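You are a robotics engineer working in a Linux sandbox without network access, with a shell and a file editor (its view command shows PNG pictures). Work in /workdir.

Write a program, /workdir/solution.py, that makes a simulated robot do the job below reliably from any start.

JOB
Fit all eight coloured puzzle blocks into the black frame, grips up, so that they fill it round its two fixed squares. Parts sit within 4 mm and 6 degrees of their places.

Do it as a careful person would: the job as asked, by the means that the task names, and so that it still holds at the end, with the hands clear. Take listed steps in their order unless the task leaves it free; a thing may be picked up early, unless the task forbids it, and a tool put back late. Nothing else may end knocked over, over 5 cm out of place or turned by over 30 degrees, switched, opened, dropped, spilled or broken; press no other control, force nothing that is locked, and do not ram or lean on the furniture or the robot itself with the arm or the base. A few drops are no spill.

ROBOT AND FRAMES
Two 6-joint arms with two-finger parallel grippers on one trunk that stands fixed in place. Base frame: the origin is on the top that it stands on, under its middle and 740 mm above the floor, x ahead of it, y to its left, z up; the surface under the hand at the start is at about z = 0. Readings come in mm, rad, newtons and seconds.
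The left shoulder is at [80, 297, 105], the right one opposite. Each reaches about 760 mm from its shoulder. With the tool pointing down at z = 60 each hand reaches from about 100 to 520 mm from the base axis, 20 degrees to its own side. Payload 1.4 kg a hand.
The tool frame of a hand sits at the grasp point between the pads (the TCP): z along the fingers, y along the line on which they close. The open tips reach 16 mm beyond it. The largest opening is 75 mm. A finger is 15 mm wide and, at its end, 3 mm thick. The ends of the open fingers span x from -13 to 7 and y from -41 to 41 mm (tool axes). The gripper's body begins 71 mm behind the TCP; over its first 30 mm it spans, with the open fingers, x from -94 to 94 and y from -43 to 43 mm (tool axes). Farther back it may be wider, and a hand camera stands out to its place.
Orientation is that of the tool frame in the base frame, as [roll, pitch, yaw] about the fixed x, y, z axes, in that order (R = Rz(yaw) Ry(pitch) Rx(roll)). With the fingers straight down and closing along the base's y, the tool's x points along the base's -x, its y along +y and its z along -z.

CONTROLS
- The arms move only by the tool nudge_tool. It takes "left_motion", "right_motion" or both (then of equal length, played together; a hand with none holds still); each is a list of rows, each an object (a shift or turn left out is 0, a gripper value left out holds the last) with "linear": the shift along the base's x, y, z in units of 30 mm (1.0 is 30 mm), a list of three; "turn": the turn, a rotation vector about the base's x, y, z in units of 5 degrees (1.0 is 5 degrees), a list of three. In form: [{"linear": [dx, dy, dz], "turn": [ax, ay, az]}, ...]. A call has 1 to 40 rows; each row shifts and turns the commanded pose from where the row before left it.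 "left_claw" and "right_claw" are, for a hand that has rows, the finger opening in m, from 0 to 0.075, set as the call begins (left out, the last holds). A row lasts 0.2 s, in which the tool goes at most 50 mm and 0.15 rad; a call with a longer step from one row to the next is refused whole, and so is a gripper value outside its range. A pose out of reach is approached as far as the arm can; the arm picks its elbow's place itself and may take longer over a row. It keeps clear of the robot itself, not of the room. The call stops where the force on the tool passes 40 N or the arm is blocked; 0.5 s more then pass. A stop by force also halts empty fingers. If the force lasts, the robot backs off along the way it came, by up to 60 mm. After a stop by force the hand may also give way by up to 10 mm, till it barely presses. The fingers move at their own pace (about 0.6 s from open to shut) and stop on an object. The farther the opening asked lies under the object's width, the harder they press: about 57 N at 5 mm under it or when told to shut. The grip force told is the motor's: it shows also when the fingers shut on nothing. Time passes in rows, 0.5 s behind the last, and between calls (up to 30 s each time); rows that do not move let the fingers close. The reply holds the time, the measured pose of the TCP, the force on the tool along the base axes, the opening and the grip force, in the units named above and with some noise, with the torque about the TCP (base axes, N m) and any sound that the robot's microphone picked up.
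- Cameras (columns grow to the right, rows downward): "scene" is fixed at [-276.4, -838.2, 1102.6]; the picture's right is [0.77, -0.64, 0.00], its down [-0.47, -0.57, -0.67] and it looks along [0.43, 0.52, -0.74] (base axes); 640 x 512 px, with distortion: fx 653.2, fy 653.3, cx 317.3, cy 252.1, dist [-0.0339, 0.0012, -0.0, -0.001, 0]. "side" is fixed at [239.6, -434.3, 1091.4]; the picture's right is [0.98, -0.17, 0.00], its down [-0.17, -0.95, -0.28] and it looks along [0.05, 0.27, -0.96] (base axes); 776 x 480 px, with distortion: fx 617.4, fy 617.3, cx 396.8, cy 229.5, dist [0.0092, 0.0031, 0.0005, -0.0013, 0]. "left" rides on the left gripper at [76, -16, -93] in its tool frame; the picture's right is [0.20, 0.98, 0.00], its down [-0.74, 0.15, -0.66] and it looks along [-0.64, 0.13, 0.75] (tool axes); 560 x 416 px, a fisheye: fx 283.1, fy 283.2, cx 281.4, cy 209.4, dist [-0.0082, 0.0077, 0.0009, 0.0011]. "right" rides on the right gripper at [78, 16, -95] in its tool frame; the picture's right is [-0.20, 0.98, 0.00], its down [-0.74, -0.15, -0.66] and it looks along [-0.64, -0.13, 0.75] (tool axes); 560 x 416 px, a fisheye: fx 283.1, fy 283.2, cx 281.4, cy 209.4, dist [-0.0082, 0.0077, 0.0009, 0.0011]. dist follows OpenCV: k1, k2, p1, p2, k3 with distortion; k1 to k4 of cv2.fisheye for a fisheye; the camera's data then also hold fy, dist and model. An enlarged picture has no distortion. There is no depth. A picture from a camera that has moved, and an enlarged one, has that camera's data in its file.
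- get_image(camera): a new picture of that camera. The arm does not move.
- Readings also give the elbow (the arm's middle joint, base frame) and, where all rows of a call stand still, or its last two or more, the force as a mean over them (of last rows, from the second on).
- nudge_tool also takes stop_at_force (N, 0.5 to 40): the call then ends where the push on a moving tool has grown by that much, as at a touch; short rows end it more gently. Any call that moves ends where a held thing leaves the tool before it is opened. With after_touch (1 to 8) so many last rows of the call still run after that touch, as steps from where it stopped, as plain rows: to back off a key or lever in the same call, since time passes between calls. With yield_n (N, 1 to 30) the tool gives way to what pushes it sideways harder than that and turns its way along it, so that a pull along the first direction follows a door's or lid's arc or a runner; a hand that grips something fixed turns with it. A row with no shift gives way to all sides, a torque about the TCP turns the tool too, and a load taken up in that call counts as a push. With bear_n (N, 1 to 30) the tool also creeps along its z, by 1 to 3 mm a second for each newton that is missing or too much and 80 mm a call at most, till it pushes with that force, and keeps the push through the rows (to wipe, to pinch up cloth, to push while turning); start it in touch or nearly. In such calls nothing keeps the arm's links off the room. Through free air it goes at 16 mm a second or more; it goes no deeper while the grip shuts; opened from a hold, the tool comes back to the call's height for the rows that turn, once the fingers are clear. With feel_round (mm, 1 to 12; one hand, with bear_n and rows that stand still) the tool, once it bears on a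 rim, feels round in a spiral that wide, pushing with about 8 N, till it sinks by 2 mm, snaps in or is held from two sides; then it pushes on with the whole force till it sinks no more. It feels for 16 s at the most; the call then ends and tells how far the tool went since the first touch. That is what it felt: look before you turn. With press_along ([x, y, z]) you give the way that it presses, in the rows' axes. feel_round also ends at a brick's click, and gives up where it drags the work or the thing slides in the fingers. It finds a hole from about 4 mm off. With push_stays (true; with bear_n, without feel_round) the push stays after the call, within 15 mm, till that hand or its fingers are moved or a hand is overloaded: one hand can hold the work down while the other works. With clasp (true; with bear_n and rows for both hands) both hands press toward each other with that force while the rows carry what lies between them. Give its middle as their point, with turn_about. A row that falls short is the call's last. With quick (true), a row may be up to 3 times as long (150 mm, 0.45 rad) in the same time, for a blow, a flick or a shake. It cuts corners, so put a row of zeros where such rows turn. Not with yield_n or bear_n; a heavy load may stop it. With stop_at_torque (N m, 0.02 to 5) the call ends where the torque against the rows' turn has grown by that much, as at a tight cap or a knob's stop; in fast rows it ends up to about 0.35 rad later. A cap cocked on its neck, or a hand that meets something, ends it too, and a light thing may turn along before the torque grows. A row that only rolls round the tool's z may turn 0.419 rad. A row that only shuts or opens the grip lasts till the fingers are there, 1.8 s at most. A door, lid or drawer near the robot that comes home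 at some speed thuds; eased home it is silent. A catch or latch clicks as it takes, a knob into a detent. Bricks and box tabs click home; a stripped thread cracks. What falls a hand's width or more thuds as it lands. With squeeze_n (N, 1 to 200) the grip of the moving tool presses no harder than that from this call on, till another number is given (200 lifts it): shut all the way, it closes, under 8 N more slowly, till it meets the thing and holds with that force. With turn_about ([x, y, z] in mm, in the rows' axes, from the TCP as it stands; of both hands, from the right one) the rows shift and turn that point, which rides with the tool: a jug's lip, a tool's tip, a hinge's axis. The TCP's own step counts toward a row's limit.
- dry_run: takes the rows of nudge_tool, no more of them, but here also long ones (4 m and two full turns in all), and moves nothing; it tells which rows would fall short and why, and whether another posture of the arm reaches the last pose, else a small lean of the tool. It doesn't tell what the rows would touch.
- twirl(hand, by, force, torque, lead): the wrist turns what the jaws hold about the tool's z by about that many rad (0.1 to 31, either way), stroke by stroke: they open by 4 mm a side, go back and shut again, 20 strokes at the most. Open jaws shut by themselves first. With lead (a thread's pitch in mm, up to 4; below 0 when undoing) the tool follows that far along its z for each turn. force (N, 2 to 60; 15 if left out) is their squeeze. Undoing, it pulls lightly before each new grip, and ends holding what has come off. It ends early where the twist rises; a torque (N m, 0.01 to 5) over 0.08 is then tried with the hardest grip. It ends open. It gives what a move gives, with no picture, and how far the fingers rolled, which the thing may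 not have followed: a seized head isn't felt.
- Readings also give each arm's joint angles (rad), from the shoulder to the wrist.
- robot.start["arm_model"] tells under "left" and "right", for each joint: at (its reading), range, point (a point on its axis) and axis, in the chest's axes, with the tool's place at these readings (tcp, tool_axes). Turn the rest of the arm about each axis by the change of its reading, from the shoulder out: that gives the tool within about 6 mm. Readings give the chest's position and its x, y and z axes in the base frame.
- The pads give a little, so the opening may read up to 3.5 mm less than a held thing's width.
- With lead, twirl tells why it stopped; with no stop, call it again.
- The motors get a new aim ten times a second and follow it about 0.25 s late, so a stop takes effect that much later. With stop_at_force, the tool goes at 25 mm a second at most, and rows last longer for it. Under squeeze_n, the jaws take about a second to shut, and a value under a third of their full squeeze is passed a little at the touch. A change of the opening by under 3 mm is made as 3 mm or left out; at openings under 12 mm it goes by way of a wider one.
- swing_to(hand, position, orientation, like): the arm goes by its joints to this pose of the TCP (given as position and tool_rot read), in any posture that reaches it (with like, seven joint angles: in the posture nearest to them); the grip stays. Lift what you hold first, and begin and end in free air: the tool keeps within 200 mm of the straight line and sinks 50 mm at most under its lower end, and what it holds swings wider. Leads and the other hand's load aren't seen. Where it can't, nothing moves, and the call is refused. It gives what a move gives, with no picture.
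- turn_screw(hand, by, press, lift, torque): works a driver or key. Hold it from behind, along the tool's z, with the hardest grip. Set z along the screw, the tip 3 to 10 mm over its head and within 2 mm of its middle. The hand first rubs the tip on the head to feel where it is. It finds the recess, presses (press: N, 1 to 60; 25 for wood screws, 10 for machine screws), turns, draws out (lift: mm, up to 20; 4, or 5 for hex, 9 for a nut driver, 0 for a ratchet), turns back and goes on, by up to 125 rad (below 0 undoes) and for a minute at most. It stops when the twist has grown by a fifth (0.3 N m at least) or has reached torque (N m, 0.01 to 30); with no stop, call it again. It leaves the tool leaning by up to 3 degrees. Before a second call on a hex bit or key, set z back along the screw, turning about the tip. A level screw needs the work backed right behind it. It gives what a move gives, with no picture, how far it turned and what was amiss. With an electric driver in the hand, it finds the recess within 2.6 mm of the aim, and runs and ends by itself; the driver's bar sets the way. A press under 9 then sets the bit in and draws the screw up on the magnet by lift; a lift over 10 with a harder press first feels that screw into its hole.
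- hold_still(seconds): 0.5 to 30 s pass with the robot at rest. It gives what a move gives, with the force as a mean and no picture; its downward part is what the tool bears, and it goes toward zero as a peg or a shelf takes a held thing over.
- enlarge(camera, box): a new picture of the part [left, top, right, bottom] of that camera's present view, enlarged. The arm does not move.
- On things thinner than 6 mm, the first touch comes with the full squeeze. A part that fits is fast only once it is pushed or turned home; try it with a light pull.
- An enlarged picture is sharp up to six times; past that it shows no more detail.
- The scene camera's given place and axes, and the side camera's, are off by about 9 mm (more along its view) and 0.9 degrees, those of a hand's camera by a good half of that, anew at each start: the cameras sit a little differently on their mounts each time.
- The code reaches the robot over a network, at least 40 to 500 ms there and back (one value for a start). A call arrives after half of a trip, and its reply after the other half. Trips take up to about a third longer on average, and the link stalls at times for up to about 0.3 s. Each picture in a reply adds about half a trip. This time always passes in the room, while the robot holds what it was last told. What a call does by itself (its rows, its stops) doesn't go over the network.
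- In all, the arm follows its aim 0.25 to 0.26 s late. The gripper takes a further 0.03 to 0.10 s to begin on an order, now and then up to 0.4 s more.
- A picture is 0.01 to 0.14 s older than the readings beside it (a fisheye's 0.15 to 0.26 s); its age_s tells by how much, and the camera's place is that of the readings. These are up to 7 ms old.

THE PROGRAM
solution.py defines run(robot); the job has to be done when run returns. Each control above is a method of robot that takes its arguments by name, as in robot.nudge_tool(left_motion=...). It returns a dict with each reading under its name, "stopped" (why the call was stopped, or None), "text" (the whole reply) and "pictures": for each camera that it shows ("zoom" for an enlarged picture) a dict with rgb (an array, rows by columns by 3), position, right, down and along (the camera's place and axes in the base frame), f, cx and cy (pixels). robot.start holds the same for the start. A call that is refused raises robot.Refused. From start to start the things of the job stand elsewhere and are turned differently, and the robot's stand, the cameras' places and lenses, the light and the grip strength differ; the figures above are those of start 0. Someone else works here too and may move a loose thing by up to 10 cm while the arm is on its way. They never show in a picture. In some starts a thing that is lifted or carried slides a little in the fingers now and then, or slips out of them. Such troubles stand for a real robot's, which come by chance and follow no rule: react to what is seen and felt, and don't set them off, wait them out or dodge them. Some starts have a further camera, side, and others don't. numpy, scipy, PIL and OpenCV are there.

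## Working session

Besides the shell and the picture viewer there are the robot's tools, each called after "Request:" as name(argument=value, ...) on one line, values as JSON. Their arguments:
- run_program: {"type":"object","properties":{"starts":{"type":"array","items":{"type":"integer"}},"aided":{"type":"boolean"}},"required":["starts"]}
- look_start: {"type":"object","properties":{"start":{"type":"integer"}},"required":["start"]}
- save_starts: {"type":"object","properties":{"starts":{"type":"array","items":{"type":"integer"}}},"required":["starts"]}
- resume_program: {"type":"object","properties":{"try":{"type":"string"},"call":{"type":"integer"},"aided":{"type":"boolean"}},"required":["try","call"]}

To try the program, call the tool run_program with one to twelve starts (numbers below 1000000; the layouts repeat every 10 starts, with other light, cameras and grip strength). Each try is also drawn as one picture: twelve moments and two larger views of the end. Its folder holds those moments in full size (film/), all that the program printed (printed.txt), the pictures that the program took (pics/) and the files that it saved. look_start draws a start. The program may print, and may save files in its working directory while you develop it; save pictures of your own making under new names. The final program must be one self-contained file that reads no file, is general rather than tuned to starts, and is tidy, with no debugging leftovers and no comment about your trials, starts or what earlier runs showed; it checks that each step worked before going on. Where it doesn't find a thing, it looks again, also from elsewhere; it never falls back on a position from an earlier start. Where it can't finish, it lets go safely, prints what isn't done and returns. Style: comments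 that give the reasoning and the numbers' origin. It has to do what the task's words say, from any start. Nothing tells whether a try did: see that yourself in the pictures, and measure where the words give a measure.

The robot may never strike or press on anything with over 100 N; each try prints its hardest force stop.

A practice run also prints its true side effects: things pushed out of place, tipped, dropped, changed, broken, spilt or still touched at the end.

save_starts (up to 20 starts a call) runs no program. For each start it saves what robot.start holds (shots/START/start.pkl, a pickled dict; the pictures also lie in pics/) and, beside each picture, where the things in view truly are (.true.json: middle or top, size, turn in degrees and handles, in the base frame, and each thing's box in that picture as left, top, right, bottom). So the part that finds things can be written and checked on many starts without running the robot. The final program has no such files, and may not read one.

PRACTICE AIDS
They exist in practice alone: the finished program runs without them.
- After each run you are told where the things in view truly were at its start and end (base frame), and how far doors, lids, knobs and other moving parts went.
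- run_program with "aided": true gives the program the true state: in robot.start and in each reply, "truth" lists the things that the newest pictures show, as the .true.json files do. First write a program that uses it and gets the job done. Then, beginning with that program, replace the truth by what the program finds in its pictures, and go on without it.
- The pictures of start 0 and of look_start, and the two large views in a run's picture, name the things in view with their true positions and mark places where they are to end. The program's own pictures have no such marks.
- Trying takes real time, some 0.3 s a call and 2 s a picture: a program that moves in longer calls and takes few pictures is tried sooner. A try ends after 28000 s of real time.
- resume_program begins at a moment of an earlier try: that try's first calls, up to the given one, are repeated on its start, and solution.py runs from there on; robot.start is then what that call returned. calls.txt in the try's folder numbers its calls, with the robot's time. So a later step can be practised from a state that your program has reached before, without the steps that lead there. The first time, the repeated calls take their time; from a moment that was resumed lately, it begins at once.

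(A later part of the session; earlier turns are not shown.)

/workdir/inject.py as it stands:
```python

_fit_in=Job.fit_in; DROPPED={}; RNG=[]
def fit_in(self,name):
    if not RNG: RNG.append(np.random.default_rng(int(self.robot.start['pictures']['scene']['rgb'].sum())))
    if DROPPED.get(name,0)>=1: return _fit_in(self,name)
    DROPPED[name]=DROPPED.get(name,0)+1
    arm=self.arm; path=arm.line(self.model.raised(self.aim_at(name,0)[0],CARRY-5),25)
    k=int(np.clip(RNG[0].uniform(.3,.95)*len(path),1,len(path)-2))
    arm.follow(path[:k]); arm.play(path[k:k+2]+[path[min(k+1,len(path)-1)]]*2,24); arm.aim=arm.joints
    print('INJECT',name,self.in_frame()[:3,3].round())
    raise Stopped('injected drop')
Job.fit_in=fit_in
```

```bash
cd /workdir && ls && wc -l src/*.py && cat build.sh && cat near.py && ls runs | tail -20
```

```text
M15.pkl
build.sh
debug.py
dev.py
ds.py
e3.py
e4.py
e5.py
e6.py
e7.py
exp1.py
explore.py
final_v1.py
fr.py
fr2.py
inject.py
judge.py
kf.py
kin.py
near.py
pics
probe.py
puz.py
runs
shots
solution.py
src
src_v1
src_v2
src_v3
src_v4
src_v5
start0
t1.pkl
t1.py
t10.py
t11.py
t12.py
t13.py
t14.py
t15.py
t16.py
t17.py
t18.py
t19.py
t2.py
t20.py
t21.py
t22.py
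t23.py
t24.py
t25.py
t26.py
t27.pkl
t27.py
t28.py
t29.py
t3.py
t30.pkl
t30.py
t4.py
t5.py
t6.py
t7.py
t8.py
t9.py
tmp_a.png
tools.py
view
vis0.py
  207 src/a_geom.py
  258 src/b_view.py
   94 src/c_find.py
  220 src/d_arm.py
   84 src/e_eye.py
   90 src/f_plan.py
  541 src/g_job.py
 1494 total
cd /workdir
case "$1" in
 final) cat src/[a-y]_*.py | grep -v '^ *note(\|^ *self.report(' > solution.py;;
 inject) cat src/[a-y]_*.py debug.py inject.py > solution.py;;
 *) cat src/[a-y]_*.py debug.py > solution.py;;
esac
python3 -c "import solution"

# practice only: each block is first set down close to the base or the trunk
_fit_in=Job.fit_in; MOVED={}; RNG=[]
def fit_in(self,name):
    if not RNG: RNG.append(np.random.default_rng(int(self.robot.start['pictures']['scene']['rgb'].sum())))
    if name in MOVED: return _fit_in(self,name)
    MOVED[name]=1; m=self.model; rng=RNG[0]
    for _ in range(300):
        r,b=(rng.uniform(112,150),rng.uniform(-30,85)) if rng.random()<.75 else (rng.uniform(150,260),rng.uniform(75,88))
        b=np.radians(b); h=b+np.radians(rng.uniform(-90,90))
        at=pose(m.at(r,b,4))@hold_pose(h,0)@self.held; at=pose(at[:3,3],yaw_of(at)*UP)
        goal=at@inverse(self.held); c=moved(at,cell_points(name))
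        if (np.abs(c[:,0]-60)<60).any() and (np.abs(c[:,1]+300)<125).any(): continue
        if np.hypot(*(c[:,:2]-[20,0]).T).min()<85: continue
        if self.clearance(name,c)<35 or self.strain(goal)>.3: continue
        if all(self.arm.would_reach(g) for g in (goal,m.raised(goal,CARRY))): break
    else: return _fit_in(self,name)
    print('NEAR',name,round(r),round(np.degrees(b)),round(np.degrees(h-b)))
    self.arm.go(m.raised(goal,CARRY)); self.arm.go(m.raised(goal,CARRY)); self.arm.go(m.tipped(goal,15),pace=8)
    self.touch_down(); self.let_go(name); self.tries[name]=0
Job.fit_in=fit_in
023_start103
023_start104
023_start105
023_start106
023_start107
023_start108
023_start109
023_start114
023_start118
024_start103
025_start103
025_start105
025_start106
025_start108
026_start5
027_start5
028_start105
028_start41
028_start43
028_start44
```

```bash
cd /workdir && cat src/a_geom.py src/b_view.py src/c_find.py
```

```text
"""Fits the eight puzzle blocks into the black frame, with the right arm.

The blocks have under a millimetre of play, while the arm's readings are off by several millimetres and degrees.
So nothing is placed by readings alone. Solid models of the parts are fitted to the edges in the hand camera's
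pictures; that tells how a block stands to the fingers and to the frame, and the readings only carry it over
short moves.

1. Find where the hand's camera sits, by the fingertips.
2. Find the frame and its two fixed squares, and solve the puzzle for them.
3. For each block: find it and take it by its grip. Where no hold reaches both the block and its place, set it
   down nearer and take it anew. Line it up over its hole, sink it, let go, and look whether it is seated.
4. With the hand clear, look over all eight.

A step that fails its check raises Setback: the hand backs off, and frame and block are looked for afresh.
Lengths are in mm and angles in rad.
"""
import contextlib
import copy
import itertools

import cv2
import numpy as np
from scipy.optimize import least_squares
from scipy.spatial import cKDTree
from scipy.spatial.transform import Rotation

# ---------------------------------------------------------------- the parts
# Their shapes, sizes and colours were measured in the cameras' pictures.
CELL, COLUMNS, ROWS = 20.0, 7, 6  # the frame's grid: eight blocks of five cells and two fixed squares make 42
GAP = 0.41  # each part stays this far inside its cells, so neighbours have twice as much play
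# Heights over a block's underside: of its sides' lower and upper edge, its top, and its grip's top.
FOOT, THICK, TOP, TALL = 1.3, 10.6, 11.25, 27.45
CHAMFER, GRIP = 0.45, 6.3  # the width of the chamfer round its top, and half that of its square grip
WALL, RIM, BEVEL = 9.95, 11.05, 1.35  # the frame's wall: thickness, height, and the lead-in along its inner edge
BOARD = np.array([335.0, 140.0])  # half the length and width of the board; the frame is held in its middle
BOARD_Z, FLOOR_Z = 8.0, 13.0  # the heights of the board and of the frame's floor over the table
# Each block's cells as seen from above, with its grip on (0, 0).
SHAPES = {
    "red": [(0, 0), (-1, 0), (1, 0), (2, 0), (0, 1)],
    "orange": [(0, 0), (-1, 0), (1, 0), (-1, 1), (1, 1)],
    "yellow": [(0, 0), (0, 1), (-1, -1), (0, -1), (1, -1)],
    "green": [(0, 0), (-1, 0), (1, 0), (1, 1), (-1, -1)],
    "teal": [(0, 0), (1, 0), (2, 0), (0, -1), (-1, -1)],
    "blue": [(0, 0), (-1, 0), (1, 0), (0, -1), (1, -1)],
    "purple": [(0, 0), (0, 1), (0, -1), (-1, -1), (-2, -1)],
    "white": [(0, 0), (1, 0), (-1, 0), (-2, 0), (1, -1)],
}
HUES = {"red": 2, "orange": 23, "yellow": 48, "green": 108, "teal": 175, "blue": 212, "purple": 268}  # degrees
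UP = np.array([0.0, 0.0, 1.0])


# ---------------------------------------------------------------- rigid poses (4 x 4)
def pose(shift=(0, 0, 0), turn=(0, 0, 0)):
    """A pose from a shift and a rotation vector."""
    T = np.eye(4)
    T[:3, :3] = cv2.Rodrigues(np.array(turn, float))[0]
    T[:3, 3] = shift
    return T


def inverse(T):
    out = np.eye(4)
    out[:3, :3] = T[:3, :3].T
    out[:3, 3] = -T[:3, :3].T @ T[:3, 3]
    return out


def moved(T, points):
    return np.asarray(points) @ T[:3, :3].T + T[:3, 3]


def turn_of(T):
    return Rotation.from_matrix(T[:3, :3]).as_rotvec()


def six(T):
    """A pose's shift and rotation vector."""
    return np.r_[T[:3, 3], turn_of(T)]


def yaw_of(T):
    return np.arctan2(T[1, 0] - T[0, 1], T[0, 0] + T[1, 1])


def tilt_of(T):
    return np.arccos(np.clip(T[2, 2], -1, 1))


def unit(v):
    return v / (np.linalg.norm(v, axis=-1, keepdims=True) + 1e-12)


# ---------------------------------------------------------------- solid models
def rectangle(x, y, half_x, half_y):
    return np.array([[x - half_x, y - half_y], [x + half_x, y - half_y],
                     [x + half_x, y + half_y], [x - half_x, y + half_y]])


def outline(cells, inset):
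    """The corners of a block's outline, anticlockwise, so far inside its cells."""
    after = {}  # for each corner on the outline the next one, in half cells
    for x, y in cells:
        for dx, dy in ((0, -1), (1, 0), (0, 1), (-1, 0)):
            if (x + dx, y + dy) not in cells:
                after[2 * x + dx + dy, 2 * y + dy - dx] = (2 * x + dx - dy, 2 * y + dy + dx)
    ring = [min(after)]
    while after[ring[-1]] != ring[0]:
        ring.append(after[ring[-1]])
    ring = np.array(ring, float)
    way = np.sign(np.roll(ring, -1, 0) - ring)
    inward = np.c_[-way[:, 1], way[:, 0]]
    corners = ring * CELL / 2 + inset * (inward + np.roll(inward, 1, 0))
    return corners[(way != np.roll(way, 1, 0)).any(1)]


def ring_edges(corners, z, face=1, spare=1.5):
    """Samples round a level ring: point, direction and the normals of the two faces that meet there.

    face is -1 for a ring under its side; spare is left free at each corner."""
    out = []
    for corner, side in zip(corners, np.roll(corners, -1, 0) - corners):
        length, way = np.linalg.norm(side), np.r_[unit(side), 0]
        out += [(np.r_[corner, z] + s * way, way, face * UP, np.cross(way, UP))
                for s in np.linspace(spare, length - spare, 7 * round(length / CELL))]
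    return out


def post_edges(corners, low, high):
    """The same for the upright edges at a ring's corners."""
    normals = np.cross(np.c_[unit(np.roll(corners, -1, 0) - corners), np.zeros(len(corners))], UP)
    return [((*corner, z), UP, normals[i], normals[i - 1])
            for i, corner in enumerate(corners) for z in np.linspace(low, high, 6)[1:-1]]


class Solid:
    """Edge samples to fit a part by, boxes that tell what it hides, and points inside it that show its colour."""

    def __init__(self, name, edges, boxes, core=()):
        self.name, self.core = name, np.reshape(core, (-1, 3))
        self.points, self.ways, self.first, self.second = np.array(edges, float).transpose(1, 0, 2)
        self.boxes = np.array(boxes, float)
        self.corners = np.array([list(itertools.product(*box.T)) for box in self.boxes])

    def crossed(self, points, eye):
        """Whether each line of sight meets the solid before its point, and whether behind it."""
        step = eye - points
        step = 1 / np.where(np.abs(step) < 1e-9, 1e-9, step)
        enter, leave = -np.inf, np.inf
        for k in range(3):
            a, b = ((self.boxes[:, side, k, None] - points[:, k]) * step[:, k] for side in (0, 1))
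            enter, leave = np.maximum(enter, np.minimum(a, b)), np.minimum(leave, np.maximum(a, b))
        met = leave > enter
        return (met & (leave > 0) & (enter < 1)).any(0), (met & (leave <= 0)).any(0)


def cell_points(name):
    """The middles of a block's cells, on its underside."""
    return np.array([(CELL * x, CELL * y, 0) for x, y in SHAPES[name]])


def block_solid(name):
    """A block; its origin is under the middle of its grip."""
    cells = SHAPES[name]
    # Its boxes are the largest rectangles of cells. They overlap, so no line of sight slips through between two.
    spans = [(a, b) for a in cells for b in cells if a != b and a[0] <= b[0] and a[1] <= b[1]
             and all((x, y) in cells for x in range(a[0], b[0] + 1) for y in range(a[1], b[1] + 1))]
    spans = [(a, b) for a, b in spans
             if not any((c, d) != (a, b) and min(*np.subtract(a, c), *np.subtract(d, b)) >= 0 for c, d in spans)]
    body, grip = outline(cells, GAP), rectangle(0, 0, GRIP, GRIP)
    edges = ring_edges(body, FOOT, -1) + post_edges(body, FOOT, THICK)
    edges += ring_edges(grip, TOP) + ring_edges(grip, TALL) + post_edges(grip, TOP, TALL)
    boxes = [[(-GRIP, -GRIP, TOP), (GRIP, GRIP, TALL)]]
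    for inset, top in ((GAP, THICK), (GAP + CHAMFER, TOP)):
        half = CELL / 2 - inset
        edges += ring_edges(outline(cells, inset), top)
        boxes += [[(*(CELL * np.array(a) - half), FOOT), (*(CELL * np.array(b) + half), top)] for a, b in spans]
    core = [(CELL * x + dx, CELL * y + dy, THICK - 2) for x, y in cells for dx in (-4, 4) for dy in (-4, 4)]
    return Solid(name, edges, boxes, core)


def cell_centre(cell):
    return CELL * (np.array(cell, float) - [(COLUMNS - 1) / 2, (ROWS - 1) / 2])


def frame_solid(fixed):
    """The frame with the given fixed squares; its origin is in the middle of its floor."""
    x, y = COLUMNS * CELL / 2 + GAP, ROWS * CELL / 2 + GAP
    X, Y, half = x + WALL, y + WALL, CELL / 2 - GAP
    inner, outer, side = rectangle(0, 0, x, y)[::-1], rectangle(0, 0, X, Y), RIM - BEVEL
    edges = ring_edges(inner, 0, -1) + ring_edges(inner, side)
    edges += ring_edges(rectangle(0, 0, x + BEVEL, y + BEVEL)[::-1], RIM)
    # The outer edges are left out near the corners, where the board's black stops touch them.
    edges += ring_edges(outer, 0, -1, spare=22) + ring_edges(outer, RIM, spare=22)
    boxes = []
    for inset, top in ((0, side), (BEVEL, RIM)):
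        boxes += [[(-X, -Y, 0), (-x - inset, Y, top)], [(x + inset, -Y, 0), (X, Y, top)],
                  [(-X, -Y, 0), (X, -y - inset, top)], [(-X, y + inset, 0), (X, Y, top)]]
        for centre in map(cell_centre, fixed):
            boxes.append([(*(centre - half + inset), 0), (*(centre + half - inset), top)])
            edges += ring_edges(rectangle(*centre, half - inset, half - inset), top)
    for centre in map(cell_centre, fixed):
        square = rectangle(*centre, half, half)
        edges += ring_edges(square, 0, -1) + post_edges(square, 0, side)
    return Solid("frame", edges, boxes)


BLOCKS = {name: block_solid(name) for name in SHAPES}


# ---------------------------------------------------------------- pictures
class View:
    """A picture with its lens model and the camera's pose as the robot gives it."""

    def __init__(self, picture):
        self.rgb = picture["rgb"].astype(np.float32)
        self.size = np.array(self.rgb.shape[1::-1])
        self.focal = np.array([picture["f"], picture.get("fy", picture["f"])])
        self.centre = np.array([picture["cx"], picture["cy"]])
        self.fisheye = picture.get("model") == "fisheye"
        self.dist = np.array(picture.get("dist", np.zeros(4)))
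        self.pose = pose(picture["position"])
        axes = np.array([picture["right"], picture["down"], picture["along"]]).T
        self.pose[:3, :3] = Rotation.from_matrix(axes).as_matrix()
        self.masked = np.zeros(self.rgb.shape[:2], np.uint8)  # pixels that show the hand or nothing
        self.maps = {}

    def bend(self, square):
        """OpenCV's radial distortion. The tangential terms stay under a pixel and are left out."""
        k = self.dist
        return 1 + square * (k[0] + square * (k[1] + self.fisheye * square * (k[2] + square * k[3])))

    def project(self, points):
        """Pixels of points given in the camera's frame."""
        if self.fisheye:
            radius = np.hypot(points[..., :1], points[..., 1:2]) + 1e-9
            flat = points[..., :2] * np.arctan2(radius, points[..., 2:]) / radius
        else:
            flat = np.clip(points[..., :2] / np.maximum(points[..., 2:], 1e-3), -3, 3)
        return flat * self.bend((flat ** 2).sum(-1, keepdims=True)) * self.focal + self.centre

    def shows(self, pixels, margin=0):
        inside = ((pixels >= margin) & (pixels <= self.size - 1 - margin)).all(-1)
        x, y = np.moveaxis(np.clip(pixels, 0, self.size - 1).round().astype(int), -1, 0)
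        return inside & (self.masked[y, x] == 0)

    def likeness(self, name):
        """For each pixel, from about 0 to 1, how much it looks like the named part."""
        if not self.maps:
            smooth = cv2.GaussianBlur(self.rgb, (0, 0), 0.7)
            hue, saturation, value = cv2.split(cv2.cvtColor(smooth / 255, cv2.COLOR_RGB2HSV))
            # Brightness is taken against that of the grey table and board, so the exposure does not matter.
            plain = (saturation < 0.35) & (value > 0.22) & (self.masked == 0)
            level = np.median(value[plain]) if plain.any() else 0.5
            self.maps = {"hue": hue, "value": value / level, "saturation": saturation,
                         "vivid": ramp(saturation, 0.3, 0.55) * ramp(saturation * value / level, 0.08, 0.2)}
        if name not in self.maps:
            value, vivid = self.maps["value"], self.maps["vivid"]
            if name == "frame":
                found = ramp(value, 0.7, 0.45) * (1 - vivid)  # colourless, and about half as light or less
            elif name == "white":
                found = np.log(value * (1 - self.maps["saturation"]) + 0.2)  # only its steps count, in any light
            else:
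                def away(hue):
                    return np.abs((self.maps["hue"] - hue + 180) % 360 - 180)
                # A colour cast shifts the hues, so a pixel goes to the nearest one, up to 30 degrees away.
                rival = np.min([away(hue) for other, hue in HUES.items() if other != name], 0)
                found = vivid * ramp(rival - away(HUES[name]), -4, 4) * ramp(away(HUES[name]), 35, 25)
            self.maps[name] = found.astype(np.float32)
        return self.maps[name]


def ramp(x, zero, one):
    return np.clip((x - zero) / (one - zero), 0, 1)


def sample(image, pixels):
    return cv2.remap(image, np.float32(pixels), None, cv2.INTER_LINEAR, borderMode=cv2.BORDER_REPLICATE)


# ---------------------------------------------------------------- fitting solids to edges
# The least and the most by which a pose is taken to be off once its outline fits, along and about its axes.
SCATTER = [0.7, 0.7, 0.4, 0.004, 0.004, 0.01], [2, 2, 2, 0.025, 0.025, 0.025]


class Body:
    """A solid at a pose, with the spread (shift and turn along its own axes) that the pose may be off."""

    def __init__(self, solid, at, spread=None, held=False):
        self.solid, self.at, self.expected, self.spread = solid, at.copy(), at.copy(), spread
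        self.held = held  # a held body moves with the camera
        self.seen = self.support = self.score = 0  # its edge samples in view, and two measures of fit from 0 to 1


def visible_edges(view, camera, body, bodies, margin):
    """A body's edge samples that the picture shows: indices, pixels, outward normals, and which are outline."""
    solid, T = body.solid, inverse(camera) @ body.at
    lifted = solid.points + 0.03 * (solid.first + solid.second)  # just clear of the solid's own boxes
    hidden, backed = solid.crossed(lifted, inverse(T)[:3, 3])
    index = np.flatnonzero(~hidden & view.shows(view.project(moved(T, solid.points)), margin))
    for other in bodies:
        if other is not body and len(index):
            back = inverse(other.at)
            index = index[~other.solid.crossed(moved(back @ body.at, lifted[index]), moved(back, camera[:3, 3]))[0]]
    points = solid.points[index]
    pixels = view.project(moved(T, points))
    along = unit(view.project(moved(T, points + 0.1 * solid.ways[index])) - pixels)
    normals = along[:, ::-1] * [1, -1]
    away = solid.second[index] + np.where(backed[index, None], -1, 1) * solid.first[index]
    normals *= np.sign(((view.project(moved(T, points + 0.1 * away)) - pixels) * normals).sum(1, keepdims=True))
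    return index, pixels, normals, ~backed[index]


def colour_share(view, camera, body, bodies):
    """How much of a block's inside has its colour, as far as the picture shows it."""
    points = moved(body.at, body.solid.core)
    pixels = view.project(moved(inverse(camera), points))
    shown = view.shows(pixels)
    for other in bodies:
        if other is not body and shown.any():
            back = inverse(other.at)
            shown &= ~other.solid.crossed(moved(back, points), moved(back, camera[:3, 3]))[0]
    if shown.sum() < 3:
        return 1.0
    colour = view.likeness(body.solid.name)
    if body.solid.name == "white":
        colour = (1 - view.maps["vivid"]) * (1 - view.likeness("frame"))
    return sample(colour, pixels[None, shown]).mean()


def steps_across(image, pixels, normals, reach):
    """How much the image falls outward across each edge sample, at offsets half a pixel apart."""
    offsets = np.arange(-reach - 1.25, reach + 1.3, 0.5)
    line = pixels[:, None] + normals[:, None] * offsets[:, None]
    beside = (normals[:, ::-1] * [1.2, -1.2])[:, None]
    profile = (sample(image, line - beside) + sample(image, line) + sample(image, line + beside)) / 3
    return offsets[:-3] + 0.75, profile[:, :-3] - profile[:, 3:]


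def nearest_peaks(offsets, steps, expected, width):
    """The clearest step near each expected offset: where it is, and how strong."""
    peaks = steps[:, 1:-1] * ((steps[:, 1:-1] >= steps[:, 2:]) & (steps[:, 1:-1] > steps[:, :-2]))
    apart = np.abs(offsets[1:-1] - np.reshape(expected, (-1, 1))) / width
    peaks = peaks * (apart <= 1)
    best, rows = (peaks * np.exp(-apart ** 2)).argmax(1), np.arange(len(steps))
    before, top, after = (steps[rows, best + k] for k in range(3))
    shift = np.clip(0.25 * (before - after) / np.minimum(before - 2 * top + after, -1e-9), -0.5, 0.5)
    return offsets[best + 1] + shift, peaks[rows, best]


def pixel_slopes(view, T, points, normals):
    """How far edge samples move across themselves in the picture, with their body's pose and with the camera's."""
    seen = moved(T, points)
    slope = np.array([((view.project(seen + 0.01 * axis) - view.project(seen)) * normals).sum(1)
                      for axis in np.eye(3)]).T * 100
    own = slope @ T[:3, :3]
    return np.c_[own, np.cross(points, own), -slope, -np.cross(seen, slope)]


def consensus(offsets, steps, slopes):
    """The offsets at which one change of pose puts most edge samples on a step.

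    Left to itself, a fit settles on whichever of several parallel edges lies nearest, so many fits
    are run side by side from scattered poses. The slopes are scaled to the pose's spread."""
    table = np.array([nearest_peaks(offsets, steps, offset, 8) for offset in offsets[::2]])
    changes = np.random.default_rng(0).normal(size=(150, 6)) * np.linspace(0, 1.5, 150)[:, None]
    for scale in (5, 3, 2, 1.4, 1, 1):  # pixels: how far off a step may lie and still count
        expected = changes @ slopes.T
        rows = np.clip(np.rint(expected - offsets[0]), 0, len(table) - 1).astype(int)
        found, strength = np.moveaxis(table[rows, :, np.arange(len(slopes))], -1, 0)
        weight = np.sqrt(ramp(strength, 4, 60)) / (1 + ((found - expected) / scale) ** 2)
        normal = (slopes.T * weight[:, None]) @ slopes + np.eye(6) * scale ** 2
        changes = np.linalg.solve(normal, ((weight * found) @ slopes)[..., None])[..., 0]
    return expected[np.argmax(weight.sum(1) - 0.5 * (changes ** 2).sum(1))]


def match_edges(view, camera, bodies, reach, coarse):
    """Pairs each body's visible edge samples with places in the picture, up to `reach` pixels off.

    Coarse matching follows only the outline in the part's own colour, which nothing else is mistaken
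    for. Fine matching takes every edge, save those that have another too close beside them."""
    edges = [visible_edges(view, camera, body, bodies, 3) for body in bodies]
    all_pixels, all_normals = (np.concatenate([e[k] for e in edges]) for k in (1, 2))
    # The upper edge of a block's chamfer is faint: it gives way to the lower one where they merge.
    faint = [body.solid.points[edge[0], 2] == TOP for body, edge in zip(bodies, edges)]
    tree, all_faint = cKDTree(all_pixels), np.concatenate(faint)
    matches = []
    for body, (index, pixels, normals, rim), own_faint in zip(bodies, edges, faint):
        # The white block's outline is lost against the board; the edge of its top stands out from its sides.
        keep = body.solid.points[index, 2] == THICK if body.solid.name == "white" else rim
        if len(index) and not coarse:
            near = np.minimum(tree.query(pixels, 8, distance_upper_bound=8)[1], len(all_pixels) - 1)
            apart = all_pixels[near] - pixels[:, None]
            across = np.abs((apart * normals[:, None]).sum(2))
            parallel = np.abs((all_normals[near] * normals[:, None]).sum(2)) > 0.9
            rival = parallel & (all_faint[near] <= own_faint[:, None])
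            # Steps are taken over a pixel and a half, so edges under three pixels apart blur into one.
            keep = ~(rival & (across > 0.3) & (across < 3) & (np.linalg.norm(apart, axis=2) < 8)).any(1)
        index, pixels, normals = index[keep], pixels[keep], normals[keep]
        offset = weight = np.zeros(0)
        if len(index) and coarse:
            offsets, steps = steps_across(view.likeness(body.solid.name), pixels, normals, reach)
            offset, strength = nearest_peaks(offsets, np.maximum(steps, 0), 0, reach)
            weight = ramp(strength, 0.08, 0.3)
        elif len(index):
            offsets, steps = steps_across(view.rgb, pixels, normals, reach)
            steps, expected = np.linalg.norm(steps, axis=2), 0
            if reach > 3:
                spread = np.clip(0 if body.spread is None else body.spread, *SCATTER)
                slopes = pixel_slopes(view, inverse(camera) @ body.at, body.solid.points[index], normals)
                expected = consensus(offsets, steps, slopes[:, :6] * spread)
            offset, strength = nearest_peaks(offsets, steps, expected, min(reach, 3))
            weight = ramp(strength, 4, 25)  # levels of 255; the grain alone makes steps of about 4
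        matches.append((index, pixels + normals * offset[:, None], normals, weight))
    return matches


def support(ways, met):
    """The share of edge samples that met an edge.

    A part that is off along its length still meets most, but none across, so each direction needs its share."""
    along = np.abs(ways[:, :2])
    return min(met.sum() / max(len(met), 1), 1.6 * ((met @ along + 4) / (along.sum(0) + 4)).min())


def refine(view, bodies, reaches, camera=None, camera_spread=None, coarse=False):
    """Moves the bodies that have a spread, and the camera if it has one, till the edges fit. Returns the camera.

    For each search length in pixels, the edges are matched anew and followed by three robust Gauss-Newton steps."""
    camera = expected = view.pose if camera is None else camera
    size = 6 * len(bodies) + 6
    for reach in reaches:
        matches = match_edges(view, camera, bodies, reach, coarse)
        for round_ in range(3):
            scale = 0.3 * reach / (1 + round_ * (0.5 if coarse else 0.2 * reach))
            normal, pull = np.zeros((size, size)), np.zeros(size)
            for k, (body, (index, found, normals, weight)) in enumerate(zip(bodies, matches)):
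                T, points = inverse(camera) @ body.at, body.solid.points[index]
                miss = ((found - view.project(moved(T, points))) * normals).sum(1)
                J = pixel_slopes(view, T, points, normals)
                J[:, 6:] *= not body.held
                # Neighbouring samples err alike, so each counts as if it were a pixel or more off.
                w = weight / (1 + (miss / scale) ** 2) / max(1, scale) ** 2
                rows = np.r_[6 * k:6 * k + 6, size - 6:size]
                normal[np.ix_(rows, rows)] += J.T @ (J * w[:, None])
                pull[rows] += J.T @ (w * miss)
                body.seen = len(index)
                body.support = support(body.solid.ways[index], (np.abs(miss) < 1) & (weight > 0.1))
            priors = [(body.spread, inverse(body.expected) @ body.at) for body in bodies]
            for k, (spread, off) in enumerate([*priors, (camera_spread, inverse(expected) @ camera)]):
                rows = np.arange(6 * k, 6 * k + 6)
                stiffness = 1e12 if spread is None else 1 / np.square(spread)
                normal[rows, rows] += stiffness
                pull[rows] -= stiffness * six(off)
            steps = np.linalg.solve(normal, pull).reshape(-1, 6)
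            ride = camera @ pose(steps[-1, :3], steps[-1, 3:]) @ inverse(camera)
            camera = camera @ pose(steps[-1, :3], steps[-1, 3:])
            for body, step in zip(bodies, steps):
                body.at = body.at @ pose(step[:3], step[3:])
                if body.held:
                    body.at, body.expected = ride @ body.at, ride @ body.expected
    for body in bodies:
        # The blocks' edges are much alike, and an empty hole has some of them, too.
        if not coarse and colour_share(view, camera, body, bodies) < 0.45:
            body.support = 0
    return camera


# ---------------------------------------------------------------- finding a part anywhere in a picture
PIXEL = 2.0  # the grain of the view from above: about that of the scene camera on the table
TILE = 200  # it is searched in tiles, within each of which the parts are seen from much the same side


def from_above(view, name, centre, half, z):
    """The likeness map as seen from above on the height z, and where the picture covers it."""
    steps = np.arange(-half, half + 1) * PIXEL
    x, y = np.meshgrid(centre[0] + steps, centre[1] + steps)
    pixels = view.project(moved(inverse(view.pose), np.dstack([x, y, np.full_like(x, z)])))
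    seen, likeness = view.shows(pixels), sample(view.likeness(name), pixels)
    if name == "white":
        # White is as light as the table: what marks it is a light strip narrower than 30 mm.
        disc = cv2.getStructuringElement(cv2.MORPH_ELLIPSE, (15, 15))
        likeness = ramp(cv2.morphologyEx(likeness, cv2.MORPH_TOPHAT, disc), 0.03, 0.25)
    return likeness, seen


def stencil(solid, yaw, slant, half, level):
    """Weights that give 1 for the solid's silhouette on a clear ground and 0 for any even ground."""
    corners = moved(pose(turn=yaw * UP), solid.corners)
    if solid.name == "white":
        corners = corners[:, 1::2]  # only its top faces are light
    flat = (corners[..., :2] + (corners[..., 2:] - level) * slant) / PIXEL + half
    inside = np.zeros((2 * half + 1,) * 2, np.uint8)
    for box in flat:
        cv2.fillConvexPoly(inside, cv2.convexHull(np.int32(box * 16)), 1, shift=4)
    ring = cv2.dilate(inside, np.ones((7, 7), np.uint8)) - inside
    return np.float32(inside / inside.sum() - ring / ring.sum())


def guesses(view, solid, centre, radius, z):
    """Flat poses on the height z that the picture suggests for a solid, the best first."""
    reach = round((np.abs(solid.boxes).max() * 1.42 + 20) / PIXEL)
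    half, eye, found = round(TILE / 2 / PIXEL), view.pose[:3, 3], []
    count = int(np.ceil(2 * radius / TILE))
    for tile in itertools.product((np.arange(count) - (count - 1) / 2) * TILE, repeat=2):
        middle = centre[:2] + np.array(tile)
        likeness, seen = from_above(view, solid.name, middle, half + reach, z + THICK)
        slant = (middle - eye[:2]) / (eye[2] - z)
        if (likeness * seen).sum() * PIXEL ** 2 < CELL ** 2:
            continue  # not even one cell of that colour
        likeness[~seen] = 0.25  # what is hidden speaks neither for nor against
        slant /= max(1, np.linalg.norm(slant) / 2)
        # From one turn to the next, the solid's far ends move by half a cell.
        for yaw in np.radians(np.arange(0, 180, 6) if solid.name == "frame" else np.arange(0, 360, 12)):
            scores = cv2.matchTemplate(likeness, stencil(solid, yaw, slant, reach, THICK), cv2.TM_CCORR)
            _, score, _, spot = cv2.minMaxLoc(scores)
            found.append((score, yaw, middle + (np.array(spot) - half) * PIXEL))
    kept = []
    for score, yaw, place in sorted(found, key=lambda guess: -guess[0]):
        if score > 0.3 and all(np.linalg.norm(place - p) > 15 or np.cos(yaw - a) < 0.9 for _, a, p in kept):
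            kept.append((score, yaw, place))
    return [(score, pose([*place, z], yaw * UP)) for score, yaw, place in kept]


def reaches_for(view, point, distance):
    """For something up to a distance off at a point: the search lengths in pixels, coarse and fine."""
    per_mm = view.focal[0] / np.linalg.norm(point - view.pose[:3, 3])
    coarse = [round(distance * per_mm * 0.7 ** k) + 2 for k in range(9) if distance * 0.7 ** k > 1.8]
    return coarse, [round(4 * per_mm) + 1, 3, 2, 2]


def fit(view, solid, at, spread=(20, 20, 6, 0.15, 0.15, 0.3), distance=10):
    """Fits one solid. Left out, the spread is that of a flat guess, which may turn out to lie tilted."""
    body = Body(solid, at, spread)
    coarse, fine = reaches_for(view, at[:3, 3], distance)
    refine(view, [body], coarse, coarse=True)
    rivals = [body]
    if solid.name == "white":
        # Its sides are light as well, so the edge at their foot may have been taken for the top's.
        rivals.append(copy.copy(body))
        rivals[1].at = body.at @ pose((THICK - FOOT) * UP)
    for rival in rivals:
        refine(view, [rival], fine)
    body = max(rivals, key=lambda rival: rival.support)
    # Folds and shadows offer edges anywhere, so the outline has to be of the right colour as well.
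    coloured = match_edges(view, view.pose, [body], fine[0] // 3 + 1, coarse=True)[0][3]
    body.score = min(body.support, coloured.sum() / max(len(coloured), 20))
    return body


def search(view, solid, centre, radius):
    """The best fit of a solid within a radius of a place, or None. A true one scores over 0.5, a plain one 0.8."""
    best = None
    for _, at in guesses(view, solid, centre, radius, FLOOR_Z if solid.name == "frame" else BOARD_Z)[:5]:
        body = fit(view, solid, at)
        if best is None or body.score > best.score:
            best = body
        if best.score > 0.8:
            break
    return best
```

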